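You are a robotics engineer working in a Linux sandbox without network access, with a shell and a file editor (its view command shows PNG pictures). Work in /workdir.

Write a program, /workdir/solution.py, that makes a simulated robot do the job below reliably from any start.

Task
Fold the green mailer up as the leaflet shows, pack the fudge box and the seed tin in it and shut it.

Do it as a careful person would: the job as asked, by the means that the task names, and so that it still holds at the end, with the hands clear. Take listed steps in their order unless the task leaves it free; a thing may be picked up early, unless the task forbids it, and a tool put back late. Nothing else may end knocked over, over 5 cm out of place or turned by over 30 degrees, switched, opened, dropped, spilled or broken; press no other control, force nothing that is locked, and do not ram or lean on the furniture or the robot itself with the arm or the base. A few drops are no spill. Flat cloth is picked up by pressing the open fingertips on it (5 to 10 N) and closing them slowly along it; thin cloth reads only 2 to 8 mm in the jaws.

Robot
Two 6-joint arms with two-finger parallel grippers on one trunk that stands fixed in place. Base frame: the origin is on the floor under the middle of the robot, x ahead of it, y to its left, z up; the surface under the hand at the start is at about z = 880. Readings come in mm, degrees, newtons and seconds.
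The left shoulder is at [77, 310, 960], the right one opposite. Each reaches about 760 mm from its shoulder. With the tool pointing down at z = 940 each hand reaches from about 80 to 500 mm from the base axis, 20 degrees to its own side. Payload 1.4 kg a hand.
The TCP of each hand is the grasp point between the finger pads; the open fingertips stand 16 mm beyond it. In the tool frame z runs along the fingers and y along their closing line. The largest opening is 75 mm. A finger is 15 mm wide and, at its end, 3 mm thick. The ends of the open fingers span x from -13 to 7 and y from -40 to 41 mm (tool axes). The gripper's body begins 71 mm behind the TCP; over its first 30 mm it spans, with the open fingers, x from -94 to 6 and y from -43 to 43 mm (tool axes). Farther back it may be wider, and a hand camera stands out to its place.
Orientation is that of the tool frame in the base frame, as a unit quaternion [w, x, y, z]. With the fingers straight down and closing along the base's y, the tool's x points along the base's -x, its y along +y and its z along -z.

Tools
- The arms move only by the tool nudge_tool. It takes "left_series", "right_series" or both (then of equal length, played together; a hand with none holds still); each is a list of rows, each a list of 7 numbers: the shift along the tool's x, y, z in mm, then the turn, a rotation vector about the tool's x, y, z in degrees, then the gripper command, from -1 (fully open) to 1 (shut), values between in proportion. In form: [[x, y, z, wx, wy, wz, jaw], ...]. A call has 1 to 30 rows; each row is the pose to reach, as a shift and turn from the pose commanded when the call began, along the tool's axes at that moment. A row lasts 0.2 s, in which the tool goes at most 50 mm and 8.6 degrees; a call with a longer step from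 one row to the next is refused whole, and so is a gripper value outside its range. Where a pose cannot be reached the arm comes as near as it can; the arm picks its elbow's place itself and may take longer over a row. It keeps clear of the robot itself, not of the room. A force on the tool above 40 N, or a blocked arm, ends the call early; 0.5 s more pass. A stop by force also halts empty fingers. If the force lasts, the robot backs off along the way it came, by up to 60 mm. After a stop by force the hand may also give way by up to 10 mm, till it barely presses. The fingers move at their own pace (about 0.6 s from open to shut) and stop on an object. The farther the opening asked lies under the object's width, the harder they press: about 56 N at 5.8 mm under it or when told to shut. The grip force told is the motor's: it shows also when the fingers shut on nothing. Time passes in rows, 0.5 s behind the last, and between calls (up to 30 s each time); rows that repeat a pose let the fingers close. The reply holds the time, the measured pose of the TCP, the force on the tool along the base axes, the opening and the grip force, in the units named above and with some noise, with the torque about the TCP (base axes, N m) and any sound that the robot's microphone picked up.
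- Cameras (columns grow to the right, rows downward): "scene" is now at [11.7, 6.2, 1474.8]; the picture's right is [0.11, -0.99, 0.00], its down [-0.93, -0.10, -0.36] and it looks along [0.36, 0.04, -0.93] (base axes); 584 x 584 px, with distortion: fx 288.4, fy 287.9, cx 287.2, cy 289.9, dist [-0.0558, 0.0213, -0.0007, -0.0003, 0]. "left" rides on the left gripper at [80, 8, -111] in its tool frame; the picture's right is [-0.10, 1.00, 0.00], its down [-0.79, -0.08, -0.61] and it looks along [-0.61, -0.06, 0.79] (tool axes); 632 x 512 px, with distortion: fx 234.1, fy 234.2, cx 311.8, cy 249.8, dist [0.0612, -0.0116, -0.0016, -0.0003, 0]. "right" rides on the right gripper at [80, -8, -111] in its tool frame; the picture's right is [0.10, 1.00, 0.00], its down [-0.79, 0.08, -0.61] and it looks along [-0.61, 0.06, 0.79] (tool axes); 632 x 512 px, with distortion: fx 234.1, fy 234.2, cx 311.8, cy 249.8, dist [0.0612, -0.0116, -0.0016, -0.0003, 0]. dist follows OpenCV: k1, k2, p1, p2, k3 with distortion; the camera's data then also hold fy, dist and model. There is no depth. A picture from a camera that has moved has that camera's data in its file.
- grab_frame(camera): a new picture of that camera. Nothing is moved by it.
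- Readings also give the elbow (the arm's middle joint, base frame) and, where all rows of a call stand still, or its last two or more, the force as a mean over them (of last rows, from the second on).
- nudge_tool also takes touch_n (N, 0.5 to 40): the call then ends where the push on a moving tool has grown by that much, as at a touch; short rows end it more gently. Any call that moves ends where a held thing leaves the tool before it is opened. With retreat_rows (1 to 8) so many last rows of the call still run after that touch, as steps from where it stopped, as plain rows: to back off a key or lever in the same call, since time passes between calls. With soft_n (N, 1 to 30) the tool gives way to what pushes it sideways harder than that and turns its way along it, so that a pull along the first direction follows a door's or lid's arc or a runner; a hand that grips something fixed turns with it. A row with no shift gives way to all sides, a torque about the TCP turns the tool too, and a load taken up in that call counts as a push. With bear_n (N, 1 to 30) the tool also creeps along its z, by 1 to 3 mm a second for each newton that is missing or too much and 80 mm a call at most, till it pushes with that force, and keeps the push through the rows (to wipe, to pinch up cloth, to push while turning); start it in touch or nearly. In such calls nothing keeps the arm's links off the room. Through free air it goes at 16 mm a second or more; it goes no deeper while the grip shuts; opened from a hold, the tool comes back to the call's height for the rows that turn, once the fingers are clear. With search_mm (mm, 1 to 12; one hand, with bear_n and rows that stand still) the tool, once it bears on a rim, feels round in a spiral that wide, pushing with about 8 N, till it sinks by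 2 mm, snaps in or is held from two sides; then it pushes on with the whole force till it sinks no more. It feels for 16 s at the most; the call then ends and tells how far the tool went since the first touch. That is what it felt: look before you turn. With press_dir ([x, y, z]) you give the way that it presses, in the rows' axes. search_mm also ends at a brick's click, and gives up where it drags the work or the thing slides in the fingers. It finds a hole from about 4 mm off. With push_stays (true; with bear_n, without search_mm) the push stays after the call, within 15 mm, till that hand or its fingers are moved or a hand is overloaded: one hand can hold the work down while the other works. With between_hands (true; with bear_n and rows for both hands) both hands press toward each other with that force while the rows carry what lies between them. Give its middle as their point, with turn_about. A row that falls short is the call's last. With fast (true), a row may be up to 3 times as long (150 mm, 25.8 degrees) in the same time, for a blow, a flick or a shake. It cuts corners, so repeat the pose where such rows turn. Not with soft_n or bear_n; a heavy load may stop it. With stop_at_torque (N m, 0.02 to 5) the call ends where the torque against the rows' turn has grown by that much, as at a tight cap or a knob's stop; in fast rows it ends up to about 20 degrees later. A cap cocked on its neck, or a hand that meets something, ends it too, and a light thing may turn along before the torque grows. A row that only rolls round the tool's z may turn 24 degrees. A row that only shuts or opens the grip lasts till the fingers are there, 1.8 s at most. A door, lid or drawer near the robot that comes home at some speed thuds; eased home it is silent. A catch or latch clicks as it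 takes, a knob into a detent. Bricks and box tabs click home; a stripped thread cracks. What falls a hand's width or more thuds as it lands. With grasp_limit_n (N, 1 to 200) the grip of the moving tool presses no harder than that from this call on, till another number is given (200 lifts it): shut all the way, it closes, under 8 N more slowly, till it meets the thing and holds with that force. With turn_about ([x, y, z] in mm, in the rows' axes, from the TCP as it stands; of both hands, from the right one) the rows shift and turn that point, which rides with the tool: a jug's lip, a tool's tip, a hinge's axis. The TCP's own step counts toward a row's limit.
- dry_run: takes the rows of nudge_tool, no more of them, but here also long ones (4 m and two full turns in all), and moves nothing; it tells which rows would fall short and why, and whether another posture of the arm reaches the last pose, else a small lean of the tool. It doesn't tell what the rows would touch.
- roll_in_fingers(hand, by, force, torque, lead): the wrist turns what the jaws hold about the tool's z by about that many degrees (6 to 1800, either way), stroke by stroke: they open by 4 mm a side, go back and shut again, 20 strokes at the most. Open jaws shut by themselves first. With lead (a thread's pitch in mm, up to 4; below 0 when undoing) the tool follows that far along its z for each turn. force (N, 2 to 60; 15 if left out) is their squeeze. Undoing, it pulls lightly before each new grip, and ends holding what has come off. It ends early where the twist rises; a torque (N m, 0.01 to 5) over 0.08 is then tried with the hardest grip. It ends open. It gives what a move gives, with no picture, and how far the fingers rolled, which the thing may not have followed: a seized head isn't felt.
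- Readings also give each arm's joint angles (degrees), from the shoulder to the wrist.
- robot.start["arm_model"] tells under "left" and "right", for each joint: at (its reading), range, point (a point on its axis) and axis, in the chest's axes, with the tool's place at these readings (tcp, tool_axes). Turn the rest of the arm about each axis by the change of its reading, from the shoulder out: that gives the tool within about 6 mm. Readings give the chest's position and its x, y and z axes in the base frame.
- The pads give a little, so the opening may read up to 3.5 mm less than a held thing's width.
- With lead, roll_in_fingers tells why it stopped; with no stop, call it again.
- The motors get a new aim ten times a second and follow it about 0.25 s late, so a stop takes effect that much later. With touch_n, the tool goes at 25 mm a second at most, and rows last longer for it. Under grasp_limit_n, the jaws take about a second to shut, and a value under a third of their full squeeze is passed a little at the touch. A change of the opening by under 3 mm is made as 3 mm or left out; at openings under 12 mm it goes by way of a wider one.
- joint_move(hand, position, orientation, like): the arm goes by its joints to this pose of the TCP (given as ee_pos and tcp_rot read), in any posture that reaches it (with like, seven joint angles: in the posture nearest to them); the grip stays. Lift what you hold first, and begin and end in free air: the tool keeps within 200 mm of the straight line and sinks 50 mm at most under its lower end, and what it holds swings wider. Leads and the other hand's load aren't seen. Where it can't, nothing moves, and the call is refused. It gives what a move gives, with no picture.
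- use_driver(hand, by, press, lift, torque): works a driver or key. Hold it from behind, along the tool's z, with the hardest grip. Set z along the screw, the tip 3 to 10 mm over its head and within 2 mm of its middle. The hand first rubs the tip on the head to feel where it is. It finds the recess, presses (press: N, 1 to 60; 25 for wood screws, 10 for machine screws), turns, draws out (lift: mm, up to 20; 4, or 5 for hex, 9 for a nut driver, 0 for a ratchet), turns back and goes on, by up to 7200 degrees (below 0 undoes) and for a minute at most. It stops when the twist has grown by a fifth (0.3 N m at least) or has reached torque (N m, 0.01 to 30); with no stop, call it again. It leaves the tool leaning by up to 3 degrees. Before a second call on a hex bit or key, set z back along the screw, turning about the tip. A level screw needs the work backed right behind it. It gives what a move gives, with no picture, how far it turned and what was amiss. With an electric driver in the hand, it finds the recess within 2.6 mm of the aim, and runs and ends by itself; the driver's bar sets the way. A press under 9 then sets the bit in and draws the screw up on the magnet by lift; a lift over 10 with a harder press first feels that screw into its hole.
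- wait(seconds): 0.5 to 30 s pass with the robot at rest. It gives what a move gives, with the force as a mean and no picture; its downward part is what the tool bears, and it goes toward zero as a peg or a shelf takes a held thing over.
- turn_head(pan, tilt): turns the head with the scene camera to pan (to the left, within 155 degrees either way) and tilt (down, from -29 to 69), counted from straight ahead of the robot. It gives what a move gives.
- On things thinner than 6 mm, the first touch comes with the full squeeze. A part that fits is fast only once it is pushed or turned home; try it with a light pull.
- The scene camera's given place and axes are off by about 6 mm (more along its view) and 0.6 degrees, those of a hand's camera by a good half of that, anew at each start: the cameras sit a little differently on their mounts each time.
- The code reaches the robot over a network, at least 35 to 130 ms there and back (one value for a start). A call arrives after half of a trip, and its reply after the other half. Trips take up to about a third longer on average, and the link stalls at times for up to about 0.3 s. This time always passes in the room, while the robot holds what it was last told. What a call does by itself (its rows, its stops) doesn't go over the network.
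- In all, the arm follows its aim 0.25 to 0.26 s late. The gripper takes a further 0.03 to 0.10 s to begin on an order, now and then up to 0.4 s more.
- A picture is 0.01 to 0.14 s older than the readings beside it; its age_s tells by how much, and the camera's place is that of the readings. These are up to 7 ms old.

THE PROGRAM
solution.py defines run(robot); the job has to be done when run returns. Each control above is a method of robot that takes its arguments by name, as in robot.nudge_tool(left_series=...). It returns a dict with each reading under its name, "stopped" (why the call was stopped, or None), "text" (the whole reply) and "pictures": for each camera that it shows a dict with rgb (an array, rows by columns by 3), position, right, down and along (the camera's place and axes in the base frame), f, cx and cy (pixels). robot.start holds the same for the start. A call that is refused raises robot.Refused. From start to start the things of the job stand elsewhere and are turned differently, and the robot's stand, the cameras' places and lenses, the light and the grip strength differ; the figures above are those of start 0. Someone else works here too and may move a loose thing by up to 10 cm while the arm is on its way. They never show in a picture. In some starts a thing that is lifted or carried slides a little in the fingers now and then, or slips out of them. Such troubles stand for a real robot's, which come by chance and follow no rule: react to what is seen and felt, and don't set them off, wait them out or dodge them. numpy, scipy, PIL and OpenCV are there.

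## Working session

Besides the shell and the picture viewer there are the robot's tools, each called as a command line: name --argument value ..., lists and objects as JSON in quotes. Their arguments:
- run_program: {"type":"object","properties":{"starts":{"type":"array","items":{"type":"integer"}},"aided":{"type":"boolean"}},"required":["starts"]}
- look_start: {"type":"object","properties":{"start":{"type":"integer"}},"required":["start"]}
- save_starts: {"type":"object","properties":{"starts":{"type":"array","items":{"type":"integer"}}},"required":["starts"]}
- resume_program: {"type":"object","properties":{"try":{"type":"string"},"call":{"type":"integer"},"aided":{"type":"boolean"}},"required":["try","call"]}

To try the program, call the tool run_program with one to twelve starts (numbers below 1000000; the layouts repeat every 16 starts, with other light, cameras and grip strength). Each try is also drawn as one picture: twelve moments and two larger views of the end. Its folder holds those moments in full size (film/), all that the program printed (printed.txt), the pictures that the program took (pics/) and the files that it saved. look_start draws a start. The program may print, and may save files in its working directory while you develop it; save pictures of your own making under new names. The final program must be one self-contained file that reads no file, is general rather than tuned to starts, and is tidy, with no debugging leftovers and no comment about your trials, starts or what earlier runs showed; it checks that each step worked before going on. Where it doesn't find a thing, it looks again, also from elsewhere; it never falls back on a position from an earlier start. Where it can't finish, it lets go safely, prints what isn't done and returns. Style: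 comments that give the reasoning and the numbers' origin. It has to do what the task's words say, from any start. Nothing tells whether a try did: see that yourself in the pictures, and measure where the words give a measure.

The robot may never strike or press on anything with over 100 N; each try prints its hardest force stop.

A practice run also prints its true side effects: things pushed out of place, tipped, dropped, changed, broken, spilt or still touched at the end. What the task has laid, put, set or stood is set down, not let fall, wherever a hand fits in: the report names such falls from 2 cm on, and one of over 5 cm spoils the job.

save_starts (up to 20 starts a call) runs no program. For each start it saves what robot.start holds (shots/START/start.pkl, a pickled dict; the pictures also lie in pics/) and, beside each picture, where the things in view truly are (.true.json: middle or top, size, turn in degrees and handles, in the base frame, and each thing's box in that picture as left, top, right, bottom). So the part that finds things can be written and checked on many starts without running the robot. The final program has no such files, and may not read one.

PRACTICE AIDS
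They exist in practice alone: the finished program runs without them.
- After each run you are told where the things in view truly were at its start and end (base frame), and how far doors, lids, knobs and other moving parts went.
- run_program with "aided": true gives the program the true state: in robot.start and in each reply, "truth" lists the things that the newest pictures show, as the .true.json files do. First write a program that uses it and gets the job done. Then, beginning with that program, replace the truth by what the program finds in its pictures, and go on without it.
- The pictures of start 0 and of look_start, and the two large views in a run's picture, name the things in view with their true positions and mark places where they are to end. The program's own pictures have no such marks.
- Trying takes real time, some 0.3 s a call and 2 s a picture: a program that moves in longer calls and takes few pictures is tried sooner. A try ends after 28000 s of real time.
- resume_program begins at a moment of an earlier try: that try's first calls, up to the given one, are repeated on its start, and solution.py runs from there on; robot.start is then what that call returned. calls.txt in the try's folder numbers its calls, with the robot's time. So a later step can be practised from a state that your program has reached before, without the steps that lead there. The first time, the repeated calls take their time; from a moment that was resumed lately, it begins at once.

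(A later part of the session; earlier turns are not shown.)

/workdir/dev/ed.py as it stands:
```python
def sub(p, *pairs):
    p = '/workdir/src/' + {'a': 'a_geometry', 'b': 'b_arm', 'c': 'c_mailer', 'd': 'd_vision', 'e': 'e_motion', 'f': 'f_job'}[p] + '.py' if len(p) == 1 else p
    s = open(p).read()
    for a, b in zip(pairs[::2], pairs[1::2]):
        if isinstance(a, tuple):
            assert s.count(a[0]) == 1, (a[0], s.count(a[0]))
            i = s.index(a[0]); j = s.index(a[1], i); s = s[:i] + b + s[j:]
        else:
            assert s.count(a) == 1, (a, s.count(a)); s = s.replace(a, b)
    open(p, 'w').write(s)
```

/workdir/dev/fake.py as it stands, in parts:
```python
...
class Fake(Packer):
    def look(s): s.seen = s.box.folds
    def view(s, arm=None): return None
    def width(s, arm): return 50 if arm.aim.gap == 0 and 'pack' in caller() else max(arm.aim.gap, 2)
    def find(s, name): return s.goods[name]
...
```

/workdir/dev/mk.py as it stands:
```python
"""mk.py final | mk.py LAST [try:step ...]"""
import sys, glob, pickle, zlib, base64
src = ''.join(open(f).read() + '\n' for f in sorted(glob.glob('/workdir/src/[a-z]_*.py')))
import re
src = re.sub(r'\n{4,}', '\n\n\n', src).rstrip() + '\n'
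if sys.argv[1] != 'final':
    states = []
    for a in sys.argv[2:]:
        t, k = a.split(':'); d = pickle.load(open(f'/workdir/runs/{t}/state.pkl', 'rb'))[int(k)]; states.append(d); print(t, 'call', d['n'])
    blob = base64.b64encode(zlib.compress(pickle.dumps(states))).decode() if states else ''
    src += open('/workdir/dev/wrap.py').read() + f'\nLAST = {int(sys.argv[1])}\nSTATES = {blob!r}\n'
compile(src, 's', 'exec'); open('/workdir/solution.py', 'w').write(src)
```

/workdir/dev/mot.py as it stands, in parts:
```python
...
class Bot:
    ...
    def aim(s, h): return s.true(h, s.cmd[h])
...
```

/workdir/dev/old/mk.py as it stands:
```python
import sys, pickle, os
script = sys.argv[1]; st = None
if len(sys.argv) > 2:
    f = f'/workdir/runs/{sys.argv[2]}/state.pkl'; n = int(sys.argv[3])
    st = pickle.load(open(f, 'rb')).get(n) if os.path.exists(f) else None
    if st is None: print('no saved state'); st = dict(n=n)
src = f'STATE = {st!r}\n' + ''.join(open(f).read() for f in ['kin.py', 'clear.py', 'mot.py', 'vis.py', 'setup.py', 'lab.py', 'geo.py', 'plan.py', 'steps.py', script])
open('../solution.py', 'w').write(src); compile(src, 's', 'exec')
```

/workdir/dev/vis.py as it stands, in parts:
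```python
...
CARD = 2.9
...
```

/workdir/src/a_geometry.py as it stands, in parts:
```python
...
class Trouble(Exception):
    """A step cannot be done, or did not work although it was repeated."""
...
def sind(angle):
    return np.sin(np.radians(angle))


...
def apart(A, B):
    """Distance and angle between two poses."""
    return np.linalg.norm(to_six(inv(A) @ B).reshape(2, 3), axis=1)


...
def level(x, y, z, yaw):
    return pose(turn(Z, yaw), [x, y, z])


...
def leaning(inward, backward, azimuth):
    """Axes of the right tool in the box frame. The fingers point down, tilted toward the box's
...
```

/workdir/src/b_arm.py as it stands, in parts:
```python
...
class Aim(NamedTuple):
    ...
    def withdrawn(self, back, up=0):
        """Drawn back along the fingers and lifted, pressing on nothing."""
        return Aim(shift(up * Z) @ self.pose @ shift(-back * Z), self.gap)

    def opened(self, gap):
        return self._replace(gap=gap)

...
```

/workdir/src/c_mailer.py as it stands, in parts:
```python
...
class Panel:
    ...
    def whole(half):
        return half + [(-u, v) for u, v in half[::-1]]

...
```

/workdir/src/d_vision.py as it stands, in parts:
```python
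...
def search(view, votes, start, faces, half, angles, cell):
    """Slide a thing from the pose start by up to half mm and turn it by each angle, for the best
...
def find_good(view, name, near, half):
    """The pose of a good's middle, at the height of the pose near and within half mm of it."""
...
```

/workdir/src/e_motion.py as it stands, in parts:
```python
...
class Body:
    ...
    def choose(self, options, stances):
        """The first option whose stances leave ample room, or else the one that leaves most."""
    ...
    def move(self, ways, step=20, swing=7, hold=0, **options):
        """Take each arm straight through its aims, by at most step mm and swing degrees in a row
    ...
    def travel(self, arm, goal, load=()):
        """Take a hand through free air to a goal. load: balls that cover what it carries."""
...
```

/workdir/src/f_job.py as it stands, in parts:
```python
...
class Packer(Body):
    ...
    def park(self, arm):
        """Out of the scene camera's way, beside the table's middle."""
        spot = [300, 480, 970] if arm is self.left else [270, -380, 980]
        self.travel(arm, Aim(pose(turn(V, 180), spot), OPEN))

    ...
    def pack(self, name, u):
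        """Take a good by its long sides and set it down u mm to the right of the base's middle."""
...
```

```bash
cd /workdir/dev; export OMP_NUM_THREADS=1 OPENBLAS_NUM_THREADS=1; python3 - <<'E'
from ed import sub
sub('f', "((45, 78, 33, 0), (178, 130, 52, 20))", "((45, 72, 30, 0), (178, 130, 52, 20))", "leaning(30, 10, -105))", "leaning(30, 0, -110))",
"""        cloud = Box(np.eye(4), self.box.folds).cloud()
""", """        cloud = Box(np.eye(4), self.box.folds).cloud()
        cloud = cloud[cloud[:, 2] < 50]  # the rest passes over the goods
""", "(1.5, 1, 4)", "(2.5, 1, 5)",
("    def pack(self, name, u):", "        self.move({arm: [place().withdrawn(0, 75)"), '''    def pack(self, name, u):
        """Take a good by its long sides and set it down u mm to the right of the base's middle.
        There the hand must lean 28 degrees away from the open lid. If it cannot take the good at
        that slant, the good touches down with one end and swivels level in the light grip."""
        def grip(arm, slant, angle):
            foot = good @ level(0, 0, -GOODS[name][2] / 2, angle)
            return Box(foot, {}).aim(arm, (0, 0, 5), leaning(0, slant, -90), OPEN)

        def stances(how):
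            return [{how[0]: aim} for aim in (grip(*how), grip(*how).withdrawn(55, 30))]

        def place():
            return self.aim(arm, (-arm.side * u, 2, CARD + 5), leaning(0, max(how[1], 28), -90))

        def check_grip():
            if self.width(arm) < GOODS[name][1] - 7:
                raise Trouble(f'the {name} is not in the hand')

        self.park(self.right)
        good = self.find(name)
        for _ in range(4):
            how = self.choose(product(self.arms[::-1], (28, 40, 14, 0), (90, -90)), stances)
            arm = how[0]
            if arm is self.left:
                self.park(self.right)
            self.travel(arm, grip(*how).withdrawn(55, 30))
            before, good = good, find_good(self.view(arm), name, good, 120)
            if good is None:
                self.park(arm)
                good = self.find(name)
            elif (apart(before, good) < [15, 20]).all():
                break
        else:
            raise Trouble(f'the {name} does not lie still')
        self.move({arm: [grip(*how).withdrawn(0, 30), grip(*how)]}, step=25, hold=1)
        # 9 N carry it safely and leave the light carton whole.
        self.move({arm: [arm.aim.opened(0)]}, grasp_limit_n=9)
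        check_grip()
        self.move({arm: [arm.aim.withdrawn(0, 65)]}, step=25)
        load = [(x, 0, 12 - x * sind(how[1]), 32) for x in (-30, 0, 30)]
        self.travel(arm, place().withdrawn(0, 100), load)
        check_grip()
        self.look()
''', "self.move({arm: [place().withdrawn(0, 75), place()", "self.move({arm: [place().withdrawn(0, 90), place()",
"        self.packed = set()\n", "")
sub('d', "    rough = search(view, votes, near, face, half, np.arange(-90, 90, 10), 4)[1]", "    rough = search(view, votes, near, face, half, np.arange(-90, 90, 10), 4)[1]")
E
time python3 fake.py 3 5 7 8 10 13
```

```text
#### 3 t=315 cpu=12
   site [325. 130.] -90
   raise_back:253 {'rplate': -6}
   site [390. 130.] -90
   site [385.  55.] -90
#### 5 t=314 cpu=13
   site [355. 130.] -90
   site [390. 130.] -90
   site [385.  55.] -90
#### 7 t=314 cpu=12
   site [345. 160.] -85
   site [390. 130.] -90
   site [385.  55.] -90
#### 8 t=319 cpu=13
   site [325. 130.] -90
   raise_back:253 {'rplate': -5}
   site [390. 170.] -100
   travel:165<approach:34<raise_side:327 {'rplate': -21}
   raise_side:328<lock_right_side:376 {'rplate': -14}
   raise_side:330<lock_right_side:376 {'rplate': -1}
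   raise_side:337<lock_right_side:376 {'rplate': -8}
   site [385.  55.] -90
#### 10 t=314 cpu=13
   travel:165<approach:34<raise_front:224 {'rplate': 0}
   site [355. 150.] -90
   site [390. 150.] -90
   site [385.  55.] -90
#### 13 t=314 cpu=12
   site [355. 150.] -90
   site [390. 150.] -90
   site [385.  55.] -90
real	0m38.661s
user	1m14.491s
sys	0m0.146s
```

```bash
cd /workdir/dev; export OMP_NUM_THREADS=1 OPENBLAS_NUM_THREADS=1; sed -i 's/(2.5, 1, 5)/(2.5, 1, 12)/' ../src/f_job.py; python3 fake.py -v 7 8 | grep -v " t="
```

```text
   site [355. 180.] -90
   site [390. 130.] -90
   site [385.  55.] -90
   travel:165<pack:466 {'rjoint': 5}
   travel:165<approach:34<raise_front:224 {'lplate': 3}
   raise_front:226 {'lplate': 7}
   site [325. 130.] -90
   raise_back:253 {'rplate': -5}
   raise_back:268 {'rplate': 7}
   raise_back:273 {'rplate': 4}
   raise_back:268 {'rplate': 7}
   raise_back:273 {'rplate': 4}
   site [380. 210.] -90
   raise_side:328<lock_right_side:376 {'ljoint': 7}
   site [385.  55.] -90
```

```bash
cd /workdir/dev; python3 mk.py 1
```

```text
(no output)
```

run_program --starts '[0,5]' --aided true

```text
start 0: the program ran to its end; ended at 130 s after 91 calls; force stops 0; side effects: none; picture: runs/048_start0/film.png
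truly, at the start (base frame, mm): green mailer middle [352.0, 92.0, 741.0], turned -76.0 degrees; fudge box middle [465.0, -228.0, 759.0], turned 94.0 degrees; green mailer inside top [356.0, 93.0, 743.0], turned -76.0 degrees; seed tin middle [565.0, -226.0, 758.0], turned 87.0 degrees; coffee bean beaker middle [390.0, -600.0, 920.0], turned 90.0 degrees; sponge middle [535.0, -505.0, 896.0]; green mailer left inner wall middle [299.0, 298.0, 741.0], turned to 0.0 degrees (shut 90.0, open 0.0); green mailer left wall top middle [308.0, 263.0, 741.0], turned to 0.0 degrees (shut 90.0, open 0.0); green mailer left outer wall middle [317.0, 229.0, 741.0], turned to 0.0 degrees (shut 90.0, open 0.0); green mailer left back ear middle [413.0, 247.0, 741.0], turned to 0.0 degrees (shut 90.0, open 0.0); green mailer left front ear middle [224.0, 198.0, 741.0], turned to -0.0 degrees (shut 90.0, open 0.0); green mailer left lid wing middle [513.0, 259.0, 741.0], turned to 0.0 degrees (shut 90.0, open 0.0); gift board middle [515.0, -227.0, 744.0], turned 91.0 degrees
truly, at the end (base frame, mm): green mailer middle [349.0, 99.0, 742.0], turned -76.0 degrees; fudge box middle [465.0, -228.0, 759.0], turned 94.0 degrees; green mailer inside top [352.0, 100.0, 743.0], turned -76.0 degrees; seed tin middle [565.0, -226.0, 758.0], turned 87.0 degrees; green mailer left inner wall middle [296.0, 305.0, 742.0], turned to -0.0 degrees (shut 90.0, open 0.0); green mailer left wall top middle [305.0, 271.0, 742.0], turned to 0.0 degrees (shut 90.0, open 0.0); green mailer right inner wall middle [401.0, -106.0, 742.0], turned to -0.0 degrees (shut 90.0, open 0.0); green mailer right wall top middle [392.0, -72.0, 742.0], turned to -0.0 degrees (shut 90.0, open 0.0); green mailer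 left outer wall middle [314.0, 236.0, 742.0], turned to 0.0 degrees (shut 90.0, open 0.0); green mailer right outer wall middle [383.0, -37.0, 742.0], turned to 0.0 degrees (shut 90.0, open 0.0); green mailer left back ear middle [410.0, 254.0, 742.0], turned to 0.0 degrees (shut 90.0, open 0.0); green mailer right front ear middle [287.0, -55.0, 742.0], turned to 0.0 degrees (shut 90.0, open 0.0); green mailer left front ear middle [221.0, 206.0, 742.0], turned to 0.0 degrees (shut 90.0, open 0.0); green mailer right back ear middle [476.0, -7.0, 742.0], turned to 0.0 degrees (shut 90.0, open 0.0); gift board middle [515.0, -227.0, 744.0], turned 91.0 degrees; green mailer left lid wing middle [510.0, 266.0, 742.0], turned to 0.0 degrees (shut 90.0, open 0.0)
truly, parts that move: green mailer left inner wall turns from 90 (shut) to 0 (open) degrees: 0 at the start, 0 to 0 on the way, -0 at the end; green mailer left wall top turns from 90 (shut) to 0 (open) degrees: 0 at the start, 0 to 0 on the way, 0 at the end; green mailer left outer wall turns from 90 (shut) to 0 (open) degrees: 0 at the start, 0 to 0 on the way, 0 at the end; green mailer left back ear turns from 90 (shut) to 0 (open) degrees: 0 at the start, 0 to 0 on the way, 0 at the end; green mailer left front ear turns from 90 (shut) to 0 (open) degrees: -0 at the start, -0 to -0 on the way, 0 at the end; green mailer left lid wing turns from 90 (shut) to 0 (open) degrees: 0 at the start, 0 to 0 on the way, 0 at the end; green mailer right inner wall turns from 90 (shut) to 0 (open) degrees: 0 at the start, 0 to 0 on the way, -0 at the end; green mailer right front ear turns from 90 (shut) to 0 (open) degrees: -0 at the start, -0 to -0 on the way, 0 at the end

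start 5: the program ran to its end; ended at 120 s after 88 calls; force stops 1, the hardest at 40 N; side effects: none; picture: runs/048_start5/film.png
truly, at the start (base frame, mm): green mailer middle [310.0, 138.0, 741.0], turned -79.0 degrees; fudge box middle [300.0, -295.0, 759.0], turned 153.0 degrees; green mailer inside top [314.0, 138.0, 743.0], turned -79.0 degrees; seed tin middle [350.0, -209.0, 758.0], turned 146.0 degrees; coffee bean beaker middle [390.0, -650.0, 920.0], turned 90.0 degrees; sponge middle [535.0, -555.0, 896.0]; green mailer back wall middle [407.0, 157.0, 741.0], turned to -0.0 degrees (shut 90.0, open 0.0); green mailer right outer wall middle [338.0, -1.0, 741.0], turned to 0.0 degrees (shut 90.0, open 0.0); green mailer front wall middle [213.0, 118.0, 741.0], turned to 0.0 degrees (shut 90.0, open 0.0); green mailer right back ear middle [433.0, 25.0, 741.0], turned to 0.0 degrees (shut 90.0, open 0.0); green mailer right wall top middle [345.0, -36.0, 741.0], turned to 0.0 degrees (shut 90.0, open 0.0); green mailer right front ear middle [241.0, -14.0, 741.0], turned to -0.0 degrees (shut 90.0, open 0.0); green mailer left outer wall middle [282.0, 276.0, 741.0], turned to 0.0 degrees (shut 90.0, open 0.0); green mailer right inner wall middle [352.0, -70.0, 741.0], turned to 0.0 degrees (shut 90.0, open 0.0); green mailer left back ear middle [379.0, 289.0, 741.0], turned to 0.0 degrees (shut 90.0, open 0.0); green mailer lid middle [503.0, 177.0, 741.0], turned to 0.0 degrees (shut 90.0, open 0.0)
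truly, at the end (base frame, mm): green mailer middle [311.0, 143.0, 742.0], turned -79.0 degrees; fudge box middle [300.0, -295.0, 759.0], turned 153.0 degrees; green mailer inside top [315.0, 144.0, 743.0], turned -79.0 degrees; seed tin middle [350.0, -209.0, 758.0], turned 146.0 degrees; green mailer right inner wall middle [353.0, -65.0, 742.0], turned to -0.0 degrees (shut 90.0, open 0.0); green mailer right wall top middle [346.0, -30.0, 742.0], turned to 0.1 degrees (shut 90.0, open 0.0); green mailer right outer wall middle [339.0, 5.0, 742.0], turned to 0.0 degrees (shut 90.0, open 0.0); green mailer right front ear middle [242.0, -8.0, 742.0], turned to 0.0 degrees (shut 90.0, open 0.0); green mailer right back ear middle [434.0, 30.0, 742.0], turned to 0.0 degrees (shut 90.0, open 0.0); green mailer left wall top middle [276.0, 317.0, 742.0], turned to -0.0 degrees (shut 90.0, open 0.0); green mailer left outer wall middle [284.0, 282.0, 742.0], turned to 0.0 degrees (shut 90.0, open 0.0); green mailer left inner wall middle [269.0, 351.0, 742.0], turned to -0.0 degrees (shut 90.0, open 0.0); green mailer left front ear middle [189.0, 256.0, 742.0], turned to 0.0 degrees (shut 90.0, open 0.0); gift board middle [325.0, -252.0, 744.0], turned 150.0 degrees; green mailer left back ear middle [381.0, 295.0, 742.0], turned to 0.0 degrees (shut 90.0, open 0.0); green mailer right lid wing middle [529.0, 63.0, 742.0], turned to 0.0 degrees (shut 90.0, open 0.0)
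truly, parts that move: green mailer back wall turns from 90 (shut) to 0 (open) degrees: -0 at the start, -0 to -0 on the way, 0 at the end; green mailer right outer wall turns from 90 (shut) to 0 (open) degrees: 0 at the start, 0 to 0 on the way, 0 at the end; green mailer front wall turns from 90 (shut) to 0 (open) degrees: 0 at the start, 0 to 0 on the way, 0 at the end; green mailer right back ear turns from 90 (shut) to 0 (open) degrees: 0 at the start, 0 to 0 on the way, 0 at the end; green mailer right wall top turns from 90 (shut) to 0 (open) degrees: 0 at the start, 0 to 0.1 on the way, 0.1 at the end; green mailer right front ear turns from 90 (shut) to 0 (open) degrees: -0 at the start, -0 to -0 on the way, 0 at the end; green mailer left outer wall turns from 90 (shut) to 0 (open) degrees: 0 at the start, 0 to 0 on the way, 0 at the end; green mailer right inner wall turns from 90 (shut) to 0 (open) degrees: 0 at the start, 0 to 0 on the way, -0 at the end
raise the front wall: stopped in row 4 (right hand): the force on the tool passed its limit at 40 N (the readings are from after the stop); the commanded pose is now the measured one
```

```bash
cd /workdir; cut -c1-260 runs/048_start0/log.txt | head -60; echo; cut -c1-260 runs/048_start5/log.txt | grep -v "travel" | head -40
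```

```text
[1 1] travel:816<park l[-329 -100 214] d[-1 0 0] F[1 -1 1] w75.0 M[352 92 741]-76
[2 2] travel:820<park l[-329 -100 214] d[-1 0 0] F[1 -2 -1] w75.0 M[352 92 741]-76
[3 4] travel:816<park r[530 -131 224] d[0 1 0] F[1 1 1] w75.0 M[352 92 741]-76
[4 5] travel:820<park r[530 -131 224] d[0 1 0] F[-1 0 2] w75.0 M[352 92 741]-76
[6 7] travel:816<get_ready l[-168 81 81] d[1 1 0] F[0 1 1] w75.0 M[352 92 741]-76
[8 10] travel:816<get_ready l[-66 29 117] d[-1 1 0] F[1 3 -1] w75.0 M[352 92 741]-76
[10 12] travel:816<get_ready l[13 -37 147] d[-1 1 1] F[0 0 -1] w75.0 M[352 92 741]-76
[12 14] travel:816<get_ready l[-6 84 77] d[0 -1 -1] F[-2 -4 -1] w75.0 M[352 92 741]-76
[14 17] travel:816<get_ready l[-158 126 76] d[2 0 0] F[-1 0 1] w75.0 M[352 92 741]-76
[16 20] travel:816<park l[-387 41 213] d[-1 -1 1] F[0 3 -1] w75.0 M[352 92 741]-76
[17 23] travel:816<get_ready r[-9 53 118] d[1 2 0] F[5 -5 1] w75.0 M[352 92 741]-76
[19 26] travel:816<get_ready r[43 73 85] d[-1 -1 -1] F[-1 2 1] w75.0 M[352 92 741]-76
[21 28] travel:816<get_ready r[73 -6 116] d[0 1 1] F[1 0 -1] w75.0 M[352 92 741]-76
[23 30] travel:816<get_ready r[181 13 124] d[-1 0 1] F[0 0 2] w75.0 M[352 92 741]-76
[25 32] travel:816<get_ready r[210 25 97] d[1 0 0] F[-2 -4 2] w75.0 M[352 92 741]-76
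[27 35] travel:816<park r[439 -197 224] d[1 0 0] F[1 4 1] w75.0 M[352 92 741]-76
CAL [array([-0.1,  0.1,  0. ,  0.5,  0.3,  2.7, -0.6, -0.5,  0.8,  1.5,  1.6,  2.6, -0.3,  0.3,  0.2]), array([-0.6,  0.3, -0.2, -0.9, -2.2, -1.2,  0.6,  0.5, -0.8, -3.5, -0.5,  5.4, -0.1, -0.1, -0.1])] [-0.1  5.9  0.5  0.4  0.1 -0.5] [ 0.3 -0.1  0.7  0.   0. 
== 0 raise the front wall from call 28 t=35
[29 41] travel:816<approach l[-1 45 51] d[1 0 -1] F[0 1 2] w0.0 M[352 92 741]-76
   look 32 approach moved[ 0.2 -1.1  0.2] err[ 0.4 -1.1  0.8] 8s
[33 43] raise_front:1054 l[-7 40 -1] d[7 5 6] F[-4 0 27] w0.0 M[352 92 741]-76
[34 46] travel:816<approach r[40 -102 53] d[0 0 -1] F[0 0 1] w75.0 M[352 92 741]-76
   look 37 approach moved[-2.4 -0.4 -0.2] err[-1.9 -1.6  0.6] 8s
[38 48] raise_front:1058 r[40 -100 5] d[0 1 -3] F[4 -3 10] w75.0 M[352 92 741]-76
[39 50] raise_front:1060 r[40 -87 7] d[0 -6 -3] F[1 -9 0] w75.0 M[352 92 741]-76
[40 53] raise_front:1061 r[38 -31 68] d[2 -30 -12] F[1 -3 1] w75.0 M[352 92 741]-76
[41 60] raise_front:1062 r[48 -2 25] d[-8 -6 4] F[1 -3 1] w21.4 M[352 92 741]-76
[42 60] raise_front:1062 r[48 -2 25] d[-8 -6 4] F[2 -2 1] w21.4 M[352 92 741]-76
[43 62] raise_front:1064 l[-4 40 -1] d[7 5 6] F[-4 0 28] w0.0 r[40 -51 98] d[0 1 2] F[1 -1 -3] w75.0 M[352 92 741]-76
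[44 64] raise_front:1066 l[1 46 52] d[1 0 3] F[0 1 -3] w0.0 M[351 95 742]-76
[45 67] travel:816<watch l[-195 11 168] d[1 0 1] F[-1 0 2] w75.0 M[351 95 742]-76
[46 69] travel:816<watch r[200 -21 173] d[0 0 1] F[0 -2 -1] w75.0 M[351 95 742]-76
   look 49 step moved[-1.   0.6 -0. ] err[ 0.2 -0.8  0.6] FR=-1/0 4s
[50 72] travel:816<approach l[0 44 51] d[0 1 -1] F[-3 -3 1] w0.0 M[351 95 742]-76
   look 53 approach moved[-0.1  0.6 -0. ] err[ 0.1 -0.2  0.6] 4s
[54 74] raise_front:1054 l[-8 40 -1] d[8 5 6] F[-2 -1 28] w0.0 M[351 95 741]-76
[55 76] travel:816<approach r[38 -103 54] d[2 0 -2] F[0 -2 1] w75.0 M[351 95 741]-76
   look 58 approach moved[-2.1 -1.6 -0.1] err[-2.  -1.8  0.4] 4s
[59 78] raise_front:1058 r[40 -101 5] d[0 1 -3] F[6 -4 14] w75.0 M[351 95 741]-76
[60 80] raise_front:1060 r[41 -88 7] d[-1 -6 -3] F[0 -3 4] w75.0 M[351 95 741]-76
[61 83] raise_front:1061 r[37 -33 67] d[3 -30 -11] F[2 -2 -1] w75.0 M[351 94 741]-76
[62 90] raise_front:1062 r[47 -2 26] d[-7 -6 3] F[2 -3 2] w21.8 M[351 94 741]-76
[63 91] raise_front:1062 r[47 -2 26] d[-7 -6 3] F[0 -2 0] w21.8 M[351 94 741]-76
[64 93] raise_front:1064 l[-5 41 -1] d[7 5 6] F[-3 0 27] w0.0 r[39 -50 99] d[1 1 2] F[1 0 -3] w75.0 M[351 94 741]-76
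[65 94] raise_front:1066 l[0 47 54] d[2 0 1] F[2 3 -2] w0.0 M[349 97 742]-76
[66 97] travel:816<watch l[-195 9 167] d[1 1 2] F[-2 2 0] w75.0 M[349 97 742]-76
[67 99] travel:816<watch r[201 -20 174] d[0 -1 0] F[-1 3 0] w75.0 M[349 97 742]-76
   look 70 step moved[-1.1  0.1  0.1] err[-0.6 -0.2  0.5] FR=-1/0 4s
[71 103] travel:816<approach l[0 43 52] d[0 2 -2] F[1 1 1] w0.0 M[349 97 742]-76
   look 74 approach moved[-0.3  0.4 -0. ] err[-0.9  0.2  0.5] 4s
[75 105] raise_front:1054 l[-8 40 -1] d[8 5 6] F[-3 0 28] w0.0 M[349 97 741]-76
[76 107] travel:816<approach r[39 -104 52] d[1 1 -1] F[2 -1 1] w75.0 M[349 97 741]-76
   look 79 approach moved[-1.5 -1.3 -0.1] err[-2.4 -1.1  0.3] 4s
[80 109] raise_front:1058 r[39 -101 5] d[1 2 -4] F[5 -3 15] w75.0 M[349 97 741]-76
[81 111] raise_front:1060 r[41 -88 7] d[-1 -6 -4] F[2 -6 4] w75.0 M[349 97 741]-76
[82 114] raise_front:1061 r[37 -32 68] d[3 -30 -11] F[2 -3 0] w75.0 M[349 97 741]-76
[83 120] raise_front:1062 r[47 -2 26] d[-7 -6 3] F[1 -1 1] w22.1 M[350 97 741]-76
[84 121] raise_front:1062 r[47 -2 26] d[-7 -6 3] F[1 -1 2] w22.1 M[350 97 741]-76
[85 123] raise_front:1064 l[-7 41 -1] d[8 5 6] F[-4 -1 27] w0.0 r[39 -50 99] d[1 0 2] F[0 0 -2] w74.6 M[350 97 741]-76
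[86 125] raise_front:1066 l[1 46 53] d[0 0 2] F[1 3 -3] w0.0 M[349 99 742]-76

CAL [array([ 0.4, -0. ,  0.4,  2.5, -0. , -1.4, -0.4,  0.2,  0.1,  2.5, -0.1, -6. , -0.7,  0.1,  0.1]), array([ 0.1,  0.1,  0.1, -0.1, -0.2,  0.7,  0.4, -0.2, -0.1,  0.5, -0.7,  0.7, -0.2,  0.1,  0.2])] [ 4.5  3.7 -9.2  0.6 -0.  -0.5] [ 0.9 -0.6 -0.6  0.   0. 
== 0 raise the front wall from call 28 t=36
   look 32 approach moved[0.1 0.5 0.3] err[ 1.  -0.1  0.7] 8s
[33 44] raise_front:1054 l[36 48 0] d[4 -3 5] F[1 0 23] w0.0 M[310 138 741]-79
   look 37 approach moved[-0.6  0.9 -0.2] err[0.4 0.8 0.4] 8s
[38 50] raise_front:1058 r[64 -103 11] d[0 0 -9] F[6 4 27] w74.7 M[310 138 741]-79
[39 52] raise_front:1060 r[65 -94 10] d[-1 -3 -5] F[6 -10 16] w75.0 M[310 138 741]-79
[40 54] raise_front:1061 r[62 -44 59] d[3 -21 -1] F[-1 -3 2] w75.0 M[310 138 741]-79
[41 61] raise_front:1062 r[83 1 16] d[-8 -10 15] F[1 -3 1] w21.7 M[310 138 741]-79
[42 62] raise_front:1062 r[83 1 16] d[-8 -10 15] F[0 -4 1] w21.7 M[310 138 741]-79
[43 64] raise_front:1064 l[37 47 0] d[4 -2 5] F[1 1 22] w0.0 r[65 -54 99] d[-1 1 2] F[1 0 -2] w75.0 M[310 138 741]-79
[44 66] raise_front:1066 l[39 45 53] d[2 -1 2] F[0 0 -1] w0.0 M[311 140 741]-79
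   look 49 step moved[-1.8 -0.1  0. ] err[ 0.3 -0.7  0.4] FR=-0/0 4s
   look 53 approach moved[-0.5  1.  -0.1] err[-0.2  0.3  0.4] 3s
[54 76] raise_front:1054 l[37 48 0] d[3 -3 5] F[2 3 23] w0.0 M[311 140 741]-79
   look 58 approach moved[ 0.2  0.2 -0.1] err[0.1 0.5 0.3] 4s
[59 80] raise_front:1058 r[64 -104 12] d[0 0 -9] F[7 4 29] w74.7 M[311 140 741]-79
[60 82] raise_front:1060 r[64 -92 10] d[0 -5 -5] F[3 -3 13] w75.0 M[311 140 741]-79
[61 85] raise_front:1061 r[61 -45 60] d[3 -20 -2] F[1 -3 0] w75.0 M[311 140 741]-79
[62 91] raise_front:1062 r[83 -1 16] d[-8 -8 14] F[0 -3 2] w22.0 M[311 140 741]-79
[63 92] raise_front:1062 r[83 -1 16] d[-8 -8 14] F[0 -3 1] w22.0 M[311 140 741]-79
[64 94] raise_front:1064 l[37 48 0] d[2 -3 5] F[1 2 22] w0.0 r[65 -54 100] d[-1 0 1] F[-1 1 -2] w74.7 M[311 140 741]-79
[65 96] raise_front:1066 l[39 44 52] d[1 1 3] F[0 2 -3] w0.0 M[311 143 742]-79
   look 70 step moved[-1.7 -0.3  0.1] err[ 1.3 -0.4  0.4] FR=-0/0 4s
   look 74 approach moved[-0.8  0.8 -0. ] err[0.6 0.5 0.4] 4s
[75 107] raise_front:1054 l[35 49 0] d[5 -4 5] F[2 4 23] w0.0 M[311 143 741]-79
   look 79 approach moved[ 0.2  0.  -0.1] err[0.7 0.5 0.3] 4s
!! raise the front wall: stopped in row 4 (right hand): the force on the tool passed its limit at 40 N (the readings are from after the stop); the commanded pose is now the measured one
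[80 110] raise_front:1058 r[65 -106 14] d[0 0 0] F[0 -1 0] w74.7 M[311 143 741]-79
   >> stops so far: 1, the hardest at 40 N | stopped in row 4 (right hand): the force on the tool passed its limit at 40 N (the readings are from after the stop); the commanded pose is now the measured one
[81 112] release:830 l[24 60 82] d[-11 12 -26] F[0 -2 0] w38.1 M[311 143 742]-79
   >> stops so far: 1, the hardest at 40 N
[82 114] release:830 r[103 -94 63] d[0 0 2] F[-1 -1 -3] w74.7 M[311 143 742]-79
   >> stops so far: 1, the hardest at 40 N
   >> stops so far: 1, the hardest at 40 N
   >> stops so far: 1, the hardest at 40 N
   >> stops so far: 1, the hardest at 40 N
   look 88 step moved[-0.3 -0.8  0.2] err[ 0.5 -0.2  0.5] FR=-0/0 4s
FAILED <run_path>.Trouble: it did not work in three goes ['step:902']
```

```bash
cd /workdir; for f in e7 e8 e9 e10 e11; do echo "--- $f"; cut -c1-280 dev/old/$f.py; done; for d in runs/01[1-5]*; do dev/lg $d | cut -c1-200 | grep -v "^ *M \[" | head -24; done
```

```text
--- e7

def run(robot):
    b = Bot(robot); M = mailer(b)
    def P(z, x, p, y=0): return M @ ftip(tool(z, x), p, y)
    for lean, pre, step in ((20, 22, 6), (20, 35, 6), (35, 30, 6), (8, 30, 6)):
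        zr, xr = [0, sind(lean), -cosd(lean)], [1., 0, 0]
        Q = lambda v, z: P(zr, xr, [34, v, z], 37.5)
        say = lambda l: b.say(l, M, ['right'], 37.5)
        b.go(right=[Q(-135, 15), Q(-135, 0), Q(-135, -6)], step=15); say(f'down {lean}')
        z0 = where(b, 'right', M, 37.5)[2]
        b.go(right=[Q(-128, z0 - 1), Q(-128 + pre, z0 - 1), Q(-128 + pre, z0 + 12)], step=step); say('up')
        if b.ang.get('front wall', 0) > 3:
            b.snap('right'); b.go(right=[Q(-125 + pre, z0 + 22)], step=step); say('up')
        if b.ang.get('front wall', 0) > 5: break
        b.go(right=[Q(-135, 20)]); M = mailer(b)
    b.snap('right')
--- e8

def run(robot):
    b = Bot(robot); M = mailer(b)
    def P(z, x, p, y=0): return M @ ftip(tool(z, x), p, y)
    for lean, pre, step in ((20, 6, 12), (10, 6, 12), (20, 9, 20), (30, 7, 12)):
        zr, xr = [0, sind(lean), -cosd(lean)], [1., 0, 0]
        def Q(v, z, F=(0, 0, 0)): return loaded('right', P(zr, xr, [34, v, z], 37.5), M[:3, :3] @ F, apply(M, [34, v, z]))
        say = lambda l: b.say(l, M, ['right'], 37.5)
        b.go(right=[Q(-133, 15), Q(-133, 0), Q(-133, -6)], step=15); say(f'down {lean}')
        z0 = where(b, 'right', M, 37.5)[2]
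        arc = [Q(-128 + 64 * (1 - cosd(a)), z0 + 64 * sind(a), [0, pre * cosd(a), -pre * sind(a) + 2]) for a in (10, 20, 30)]
        b.go(right=[Q(-128, z0, [0, 0, -2]), Q(-128, z0, [0, pre, -2]), Q(-128, z0, [0, pre, -2])], step=6); say('edge')
        b.go(right=arc, step=step); say('up')
        if b.ang.get('front wall', 0) > 8: break
        b.go(right=[Q(-133, 30)]); M = mailer(b)
    b.snap('right')
--- e9

def run(robot):
    b = Bot(robot); M = mailer(b)
    def P(z, x, p, y=0): return M @ ftip(tool(z, x), p, y)
    zl = [0.7, -0.3, -1]
    b.go(left=[P(zl, [-1., 0, 0], [30, 20, 30])], right=[P([0, 0, -1], [1., 0, 0], [100, -120, 40])], step=30)
    zr, xr = [-0.6, 0, -1], [0, -1., 0]
    swing(b, left=(P([0.3, 0, -1], [0, -1., 0], [-252, 0, 30], -37.5), -1), right=(P(zr, xr, [-30, 0, 40]), 1))
    b.go(right=[P(zr, xr, [-30, 0, 5]), P(zr, xr, [-30, 0, -12])]); b.say('hold', M); b.snap('left')
    y = 37.5
    for lean, pre, step in ((15, 4, 8), (15, 6, 8), (25, 6, 8)):
        zl, xl = [sind(lean), 0, -cosd(lean)], [0, -1., 0]
        def Q(u, z, F=(0, 0, 0)): return loaded('left', P(zl, xl, [u, 0, z], y), M[:3, :3] @ F, apply(M, [u, 0, z]))
        say = lambda l: b.say(l, M, ['left'], y)
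        b.go(left=[Q(-252, 15), Q(-252, 0), Q(-252, -6)], step=15); say(f'down {lean}')
        z0 = where(b, 'left', M, y)[2]
        b.go(left=[Q(-243, z0 - 3, [0, 0, 0]), Q(-243, z0 - 1, [pre, 0, -2])], step=6); say('edge')
        u0 = where(b, 'left', M, y)[0]
        for a in (3, 8, 15, 25):
            b.go(left=[Q(u0 + 135 * (1 - cosd(a)), z0 + 135 * sind(a), [pre * cosd(a), 0, -pre * sind(a)])], step=step); say('up')
            if b.ang.get('left outer wall', 0) < a / 3: break
        else: break
        b.go(left=[Q(-252, 40)]); M = mailer(b)
    b.snap('left')
    b.go(left=[Q(-252, 60)]); say('released')
--- e10

def run(robot):
    b = Bot(robot); M = mailer(b)
    def P(z, x, p, y=0): return M @ ftip(tool(z, x), p, y)
    zl = [0.7, -0.3, -1]
    def H(F): return loaded('left', P(zl, [-1., 0, 0], [20, 45, 1]), M[:3, :3] @ F, apply(M, [20, 45, 1]))
    b.go(left=[P(zl, [-1., 0, 0], [30, 20, 12]), P(zl, [-1., 0, 0], [20, 45, 12]), H([0, 0, -5]), H([0, 0, -25])]); b.say('hold', M)
    for lean, pre in ((6, 7), (6, 10), (6, 13)):
        zr, xr = [0, sind(lean), -cosd(lean)], [1., 0, 0]
        def Q(v, z, F=(0, 0, 0)): return loaded('right', P(zr, xr, [24, v, z], 37.5), M[:3, :3] @ F, apply(M, [24, v, z]))
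        say = lambda l: b.say(l, M, ['right'], 37.5)
        b.go(right=[Q(-133, 15), Q(-133, 0), Q(-133, -6)], step=15); say(f'down {lean}')
        z0 = where(b, 'right', M, 37.5)[2]
        b.go(right=[Q(-128, z0, [0, 2, -4]), Q(-128, z0, [0, pre, -6])], left=[H([0, -pre / 3, -25])], step=6); say('edge'); b.say('', M, ['left'])
        for a in (1, 3, 5, 7, 10, 13, 17, 22, 28):
            b.go(right=[Q(-128 + 64 * (1 - cosd(a)), z0 + 64 * sind(a), [0, pre, 0])], step=6); say('up')
            if where(b, 'right', M, 37.5)[1] > -120 + 64 * (1 - cosd(a)): break
        if b.ang.get('front wall', 0) > 8: break
        b.go(right=[Q(-133, 30)], left=[H([0, 0, -25])]); M = mailer(b)
    b.snap('right')
--- e11

def run(robot):
    b = Bot(robot); M = mailer(b)
    def P(z, x, p, y=0): return M @ ftip(tool(z, x), p, y)
    zr, xr = [0, sind(6), -cosd(6)], [1., 0, 0]
    def Q(v, z, F=(0, 0, 0)): return loaded('right', P(zr, xr, [24, v, z], 37.5), M[:3, :3] @ F, apply(M, [24, v, z]))
    say = lambda l: b.say(l, M, ['right'], 37.5)
    for a, f in ((35, 5), (45, 3)):
        b.go(right=[Q(-128 + 64 * (1 - cosd(a)), -3 + 64 * sind(a), [0, f, 0])], step=6); say('up')
    b.go(right=[Q(-120, 30), Q(-140, 15)], step=8); say('released')
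    b.call('wait', seconds=2); say('waited')
    def arc(a, r=54): return [34, -64 - r * cosd(a) - 4 * sind(a), r * sind(a) - 4 * cosd(a)]
    def Z(a): l = max(25 - max(a - 60, 0) * 0.3, 0); return [-0.3, sind(l), -cosd(l)]
    b.go(right=[(P(Z(0), xr, [34, -142, 2]), 1)], hold=2)
    b.go(right=[P(Z(0), xr, [34, -124, 2])]); b.say('under', M, ['right'])
    for a in (70, 95, 120, 145, 170):
        way = [P(Z(c), xr, arc(c)) for c in range(max(20, a - 75), a + 1, 5)]
        b.go(right=way, step=25); b.say(f'fold {a}', M, ['right'])
        b.go(right=way[::-2], step=25); b.say('back', M, ['right'])
    b.call('wait', seconds=3); b.say('waited', M, ['right'])
    b.snap('right')
runs/011_start0
[85 90.6] down 20 r:[  34.4 -134.3   -2.5] d[-0.4 -0.7 -3.5] F[ 3 -2  3] w74.5 M[414, 105, 741] -79.0 0
[86 93.0] up r:[  34.8 -124.8    4.5] d[-0.8 18.8  5. ] F[-6 -2 -4] w75.0 M[415, 104, 741] -79.0 0 FW=5.1
[88 94.0] up r:[  35.6 -107.4   17.9] d[-1.6  4.4  1.7] F[ 0  0 -2] w74.5 M[415, 104, 741] -79.0 0 
[90 96.2] down 20 r:[  34.1 -135.5   -2.6] d[-0.1  0.5 -3.4] F[ 3 -2  4] w74.5 M[415, 104, 741] -79.0 0 
[91 99.0] up r:[  36.9 -122.8    2.3] d[-2.9 29.8  7.1] F[-1 -7 -3] w75.0 M[417, 102, 741] -79.0 0 FW=3.1
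[93 100.1] up r:[  37.3 -101.2   16.4] d[-3.3 11.2  3. ] F[-1  1 -2] w74.5 M[418, 102, 741] -79.0 0 
[95 102.9] down 35 r:[  35.6 -133.9   -2. ] d[-1.6 -1.1 -4. ] F[-1 -3  8] w74.5 M[418, 102, 741] -79.0 0 
[96 105.5] up r:[  40.9 -117.3    1.1] d[-6.9 19.3  8.9] F[ 0 -6 -3] w75.0 M[427, 100, 741] -78.0 0
[98 108.3] down 8 r:[  34.7 -134.1   -3. ] d[-0.7 -0.9 -3. ] F[ 1 -1  1] w74.5 M[427, 100, 741] -78.0 0 
   >> ['right hand out of reach, approached as far as the arm can: row 11 (row 11: the arm would meet the other arm; short by 7.0 mm and 0.0 degrees)']
[99 111.1] up r:[  35.3 -126.     1.7] d[0. 0. 0.] F[-2 -7 -1] w75.0 M[427, 100, 741] -78.0 0 FW=2.8
runs/012_start0
[85 90.6] down 20 r:[  34.4 -132.4   -2.2] d[-0.4 -0.6 -3.8] F[1 0 1] w74.5 M[414, 105, 741] -79.0 0
[86 92.4] edge r:[  33.6 -126.7   -0.3] d[-2.2 17.   2.8] F[ 1 -5  0] w75.0 M[414, 105, 741] -79.0 0
[87 93.8] up r:[  32.3 -103.6   33.8] d[-0.3  0.7  0.6] F[ 0  0 -2] w74.5 M[414, 105, 741] -79.0 0
[89 96.1] down 10 r:[  34.1 -132.    -3. ] d[-0.1 -1.  -3. ] F[2 0 1] w74.5 M[414, 104, 741] -79.0 0
[90 97.9] edge r:[  34.6 -126.2   -0.2] d[-3.3 19.4 -0.5] F[ 3 -8  0] w75.0 M[414, 104, 741] -79.0 0 FW=2.2
[91 99.3] up r:[  31.7 -103.2   30.5] d[0.4 2.3 0.8] F[ 2 -2 -1] w74.5 M[414, 104, 741] -79.0 0 
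[93 101.9] down 20 r:[  34.2 -133.5   -2.6] d[-0.2  0.5 -3.4] F[ 2 -1  5] w74.5 M[414, 104, 741] -79.0 0 
[94 104.1] edge r:[  31.  -101.6    6.5] d[-0.8  1.9 -0.7] F[ 1  0 -2] w74.5 M[414, 104, 741] -79.0 0 
[95 105.3] up r:[ 32.1 -95.6  35.3] d[-0.9 -0.2  0.3] F[-2  0 -2] w74.5 M[414, 104, 741] -79.0 0 
[97 107.9] down 30 r:[  33.7 -132.6   -1.9] d[ 0.3 -0.4 -4.1] F[ 3 -1  3] w74.5 M[414, 104, 741] -79.0 0 
[98 109.7] edge r:[  34.9 -126.4    0. ] d[-3.3 16.   5.5] F[ 2 -7  0] w75.0 M[414, 104, 741] -79.0 0 
[99 111.1] up r:[  32.5 -103.2   37.2] d[-0.4 -0.8 -0.5] F[-2  1 -2] w74.5 M[414, 104, 741] -79.0 0 
runs/013_start0
[87 93.5] hold l:[-286.1   -0.8   15.9] d[-1.8  0.8  3.3] F[-1  1 -1] w75.0 r:[-29.4  -0.2   0. ] d[ -0.6   0.2 -12. ] F[2 2 7] w0.0 M[414, 106, 741] -79.0 0
[89 95.6] down 15 l:[-250.5   -0.9   -1.9] d[-1.5  0.9 -4.1] F[ 0  0 15] w74.6 M[414, 106, 741] -79.0 0
[90 97.0] edge l:[-247.2   -0.9   -1.4] d[16.2  0.5 -1.2] F[-6  3 13] w75.0 M[414, 106, 741] -79.0 0
[91 98.0] up l:[-243.9   -1.2    2.4] d[9.2 0.5 3.9] F[-2  2 -2] w75.0 M[414, 106, 741] -79.0 0
[93 100.4] down 15 l:[-250.8   -0.5   -1.9] d[-1.2  0.5 -4.1] F[ 1 -2 15] w74.6 M[414, 106, 741] -79.0 0
[94 102.0] edge l:[-247.    -0.4   -1.3] d[22.3 -0.4 -0.6] F[-8  3 11] w75.0 M[413, 106, 741] -79.0 0
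[95 103.0] up l:[-242.    -0.8    2.8] d[13.8 -0.3  4.2] F[-4  0 -3] w75.0 M[414, 106, 741] -79.0 0
[96 104.0] up l:[-241.    -0.6   14.2] d[13.6 -0.4  4.2] F[-4  1 -2] w75.0 M[414, 106, 741] -79.0 0 LIW=2.5 LOW=4.2 LWT=2.9
[97 105.0] up l:[-237.9   -0.4   29. ] d[13.2 -0.4  5.2] F[-5  1 -2] w75.0 M[414, 106, 741] -79.0 0 LIW=5.9 LOW=7.3 LWT=6.4
[98 106.2] up l:[-228.7   -0.4   51.8] d[10.6 -0.1  3.9] F[-4  0 -2] w75.0 M[414, 106, 741] -79.0 0 LIW=10.8 LOW=12.9 LWT=11.6
[100 107.3] released l:[-250.5   -0.5   58.1] d[-1.5  0.5  1.9] F[ 0 -2  0] w75.0 M[414, 106, 741] -79.0 0
runs/014_start0
[85 91.1] hold l:[15.8 39.4 -3.5] d[-26.4   6.6 -25.4] F[-1  1 29] w0.0 r:[ 39.9 -98.2  21.6] d[0.1 0.6 0.3] F[-3  3 -1] w74.5 M[414, 105, 741] -79.0 0
[86 92.7] down 6 r:[  23.4 -132.3   -2.6] d[ 0.6 -0.7 -3.4] F[0 0 1] w74.5 M[414, 105, 741] -79.0 0
[87 94.3] edge r:[  24.4 -125.8   -2.9] d[-3.4 22.4 -1.4] F[  4 -10   0] w75.0 M[414, 105, 741] -79.0 0
[87 94.3]  l:[16.2 38.1 -4.2] d[-27.6  -1.4 -24.4] F[ 0  3 29] w0.0 M[414, 105, 741] -79.0 0
[88 95.3] up r:[  24.4 -125.4   -0.2] d[-2.9 23.6  1.9] F[-4 -3 -2] w75.0 M[414, 105, 741] -79.0 0 FW=2.4
[89 96.1] up r:[  24.3 -125.1    1.3] d[-2.8 23.4  2.6] F[-2 -5 -4] w75.0 M[414, 105, 741] -79.0 0 FW=3.7
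[90 96.9] up r:[  24.5 -125.4    3.1] d[-3.  23.8  3. ] F[ 0 -9 -4] w75.0 M[414, 105, 741] -79.0 0 FW=5.5
[91 97.7] up r:[  24.1 -125.2    5. ] d[-2.7 23.7  3.3] F[-1 -6 -4] w75.0 M[414, 105, 741] -79.0 0 FW=7.0
[92 98.5] up r:[  24.2 -124.6    8. ] d[-2.7 23.6  3.6] F[ 0 -7 -4] w75.0 M[414, 105, 742] -79.0 0 FW=9.5
[93 99.3] up r:[  24.2 -124.    11.6] d[-2.6 23.7  3.2] F[-5 -1 -6] w75.0 M[414, 105, 742] -79.0 0 FW=12.5
[94 100.1] up r:[  24.1 -123.1   14.7] d[-2.4 23.9  4.4] F[-2 -6 -4] w75.0 M[414, 105, 742] -79.0 0 FW=15.4
[95 100.9] up r:[  24.2 -121.3   20.6] d[-2.5 24.   3.8] F[ 2 -8 -4] w75.0 M[414, 105, 742] -79.0 0 FW=21.0
[96 101.9] up r:[  24.3 -118.9   26.5] d[-2.4 24.3  4. ] F[-1 -5 -4] w75.0 M[414, 105, 742] -79.0 0 FW=26.6
runs/015_start0
[98 102.8] up r:[  24.3 -115.7   33.4] d[-1.8 17.7  2.2] F[ 3 -8 -3] w75.0 M[414, 105, 742] -79.0 0 FW=34.0
[99 103.8] up r:[ 22.1 -99.2  45.2] d[ 1.1  1.  -2. ] F[ 3 -3  0] w74.5 M[414, 105, 741] -79.0 0 FW=12.3
[100 106.0] released r:[  26.  -139.5   15.3] d[-2.  -0.5 -0.3] F[-3  4 -1] w74.5 M[414, 105, 741] -79.0 0 FW=12.3
[101 108.6] waited r:[  26.  -139.6   15.3] d[-2.  -0.4 -0.3] F[-2  4  0] w74.5 M[414, 105, 741] -79.0 0 FW=12.3
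[103 111.2] under r:[  34.1 -128.6    1.6] d[-0.1  4.6  0.4] F[ 2 -6  4] w0.0 M[414, 105, 741] -79.0 0 FW=7.4
[104 114.0] fold 70 r:[  34.2 -106.3   43.3] d[-0.2 20.1  6.1] F[  1 -10   2] w0.0 M[414, 105, 741] -79.0 0 FW=48.9
[105 115.8] back r:[  33.9 -126.1   12.4] d[ 0.1 10.   2.3] F[ 0 -4  4] w0.0 M[414, 105, 741] -79.0 0 FW=16.9
[106 119.6] fold 95 r:[ 34.8 -87.5  54.2] d[-0.8 24.3 -0. ] F[  3 -10   8] w0.0 M[414, 105, 741] -79.0 0 FW=69.0
[107 121.8] back r:[  34.9 -118.7   20.5] d[-0.9  4.1 -1.3] F[1 0 2] w0.0 M[414, 105, 741] -79.0 0 FW=32.0
[108 125.6] fold 120 r:[ 36.8 -56.4  49.4] d[-2.8 15.9 -0.7] F[ 2 -8  2] w0.0 M[414, 105, 741] -79.0 0 FW=99.4
[109 127.8] back r:[  35.6 -103.5   38.8] d[-1.6  1.7 -0. ] F[-3  4 -2] w0.0 M[414, 105, 741] -79.0 0 FW=53.2
   >> ['right hand out of reach, approached as far as the arm can: row 16 (row 16: the arm would meet the other arm; short by 7.0 mm and 2.0 degrees)']
[110 131.6] fold 145 r:[ 37.1 -40.8  43.2] d[0. 0. 0.] F[ 3 -8  4] w0.0 M[414, 104, 741] -79.0 0 FW=119.4
   >> ['right hand out of reach, approached as far as the arm can: row 1 (row 1: the arm would meet the other arm; short by 21.0 mm and 1.0 degrees)']
[111 132.4] back r:[ 37.1 -40.8  43.2] d[0. 0. 0.] F[ 3 -8  3] w0.0 M[414, 104, 741] -79.0 0 FW=119.4
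   >> ['right hand out of reach, approached as far as the arm can: row 12 (row 12: the arm would meet the other arm; short by 7.0 mm and 2.0 degrees)']
[112 135.4] fold 170 r:[ 34.8 -32.4  39.7] d[0. 0. 0.] F[ 2 -6  3] w0.0 M[414, 104, 741] -79.0 0 FW=129.5
   >> ['right hand out of reach, approached as far as the arm can: row 1 (row 1: the arm would meet the other arm; short by 17.0 mm and 1.0 degrees)']
[113 136.2] back r:[ 34.9 -32.3  39.6] d[0. 0. 0.] F[ 1 -7  2] w0.0 M[414, 104, 741] -79.0 0 FW=129.5
[114 139.8] waited r:[ 34.9 -32.2  39.6] d[-0.  -0.1 -0. ] F[ 1 -6  2] w0.0 M[414, 104, 741] -79.0 0 FW=129.8
```

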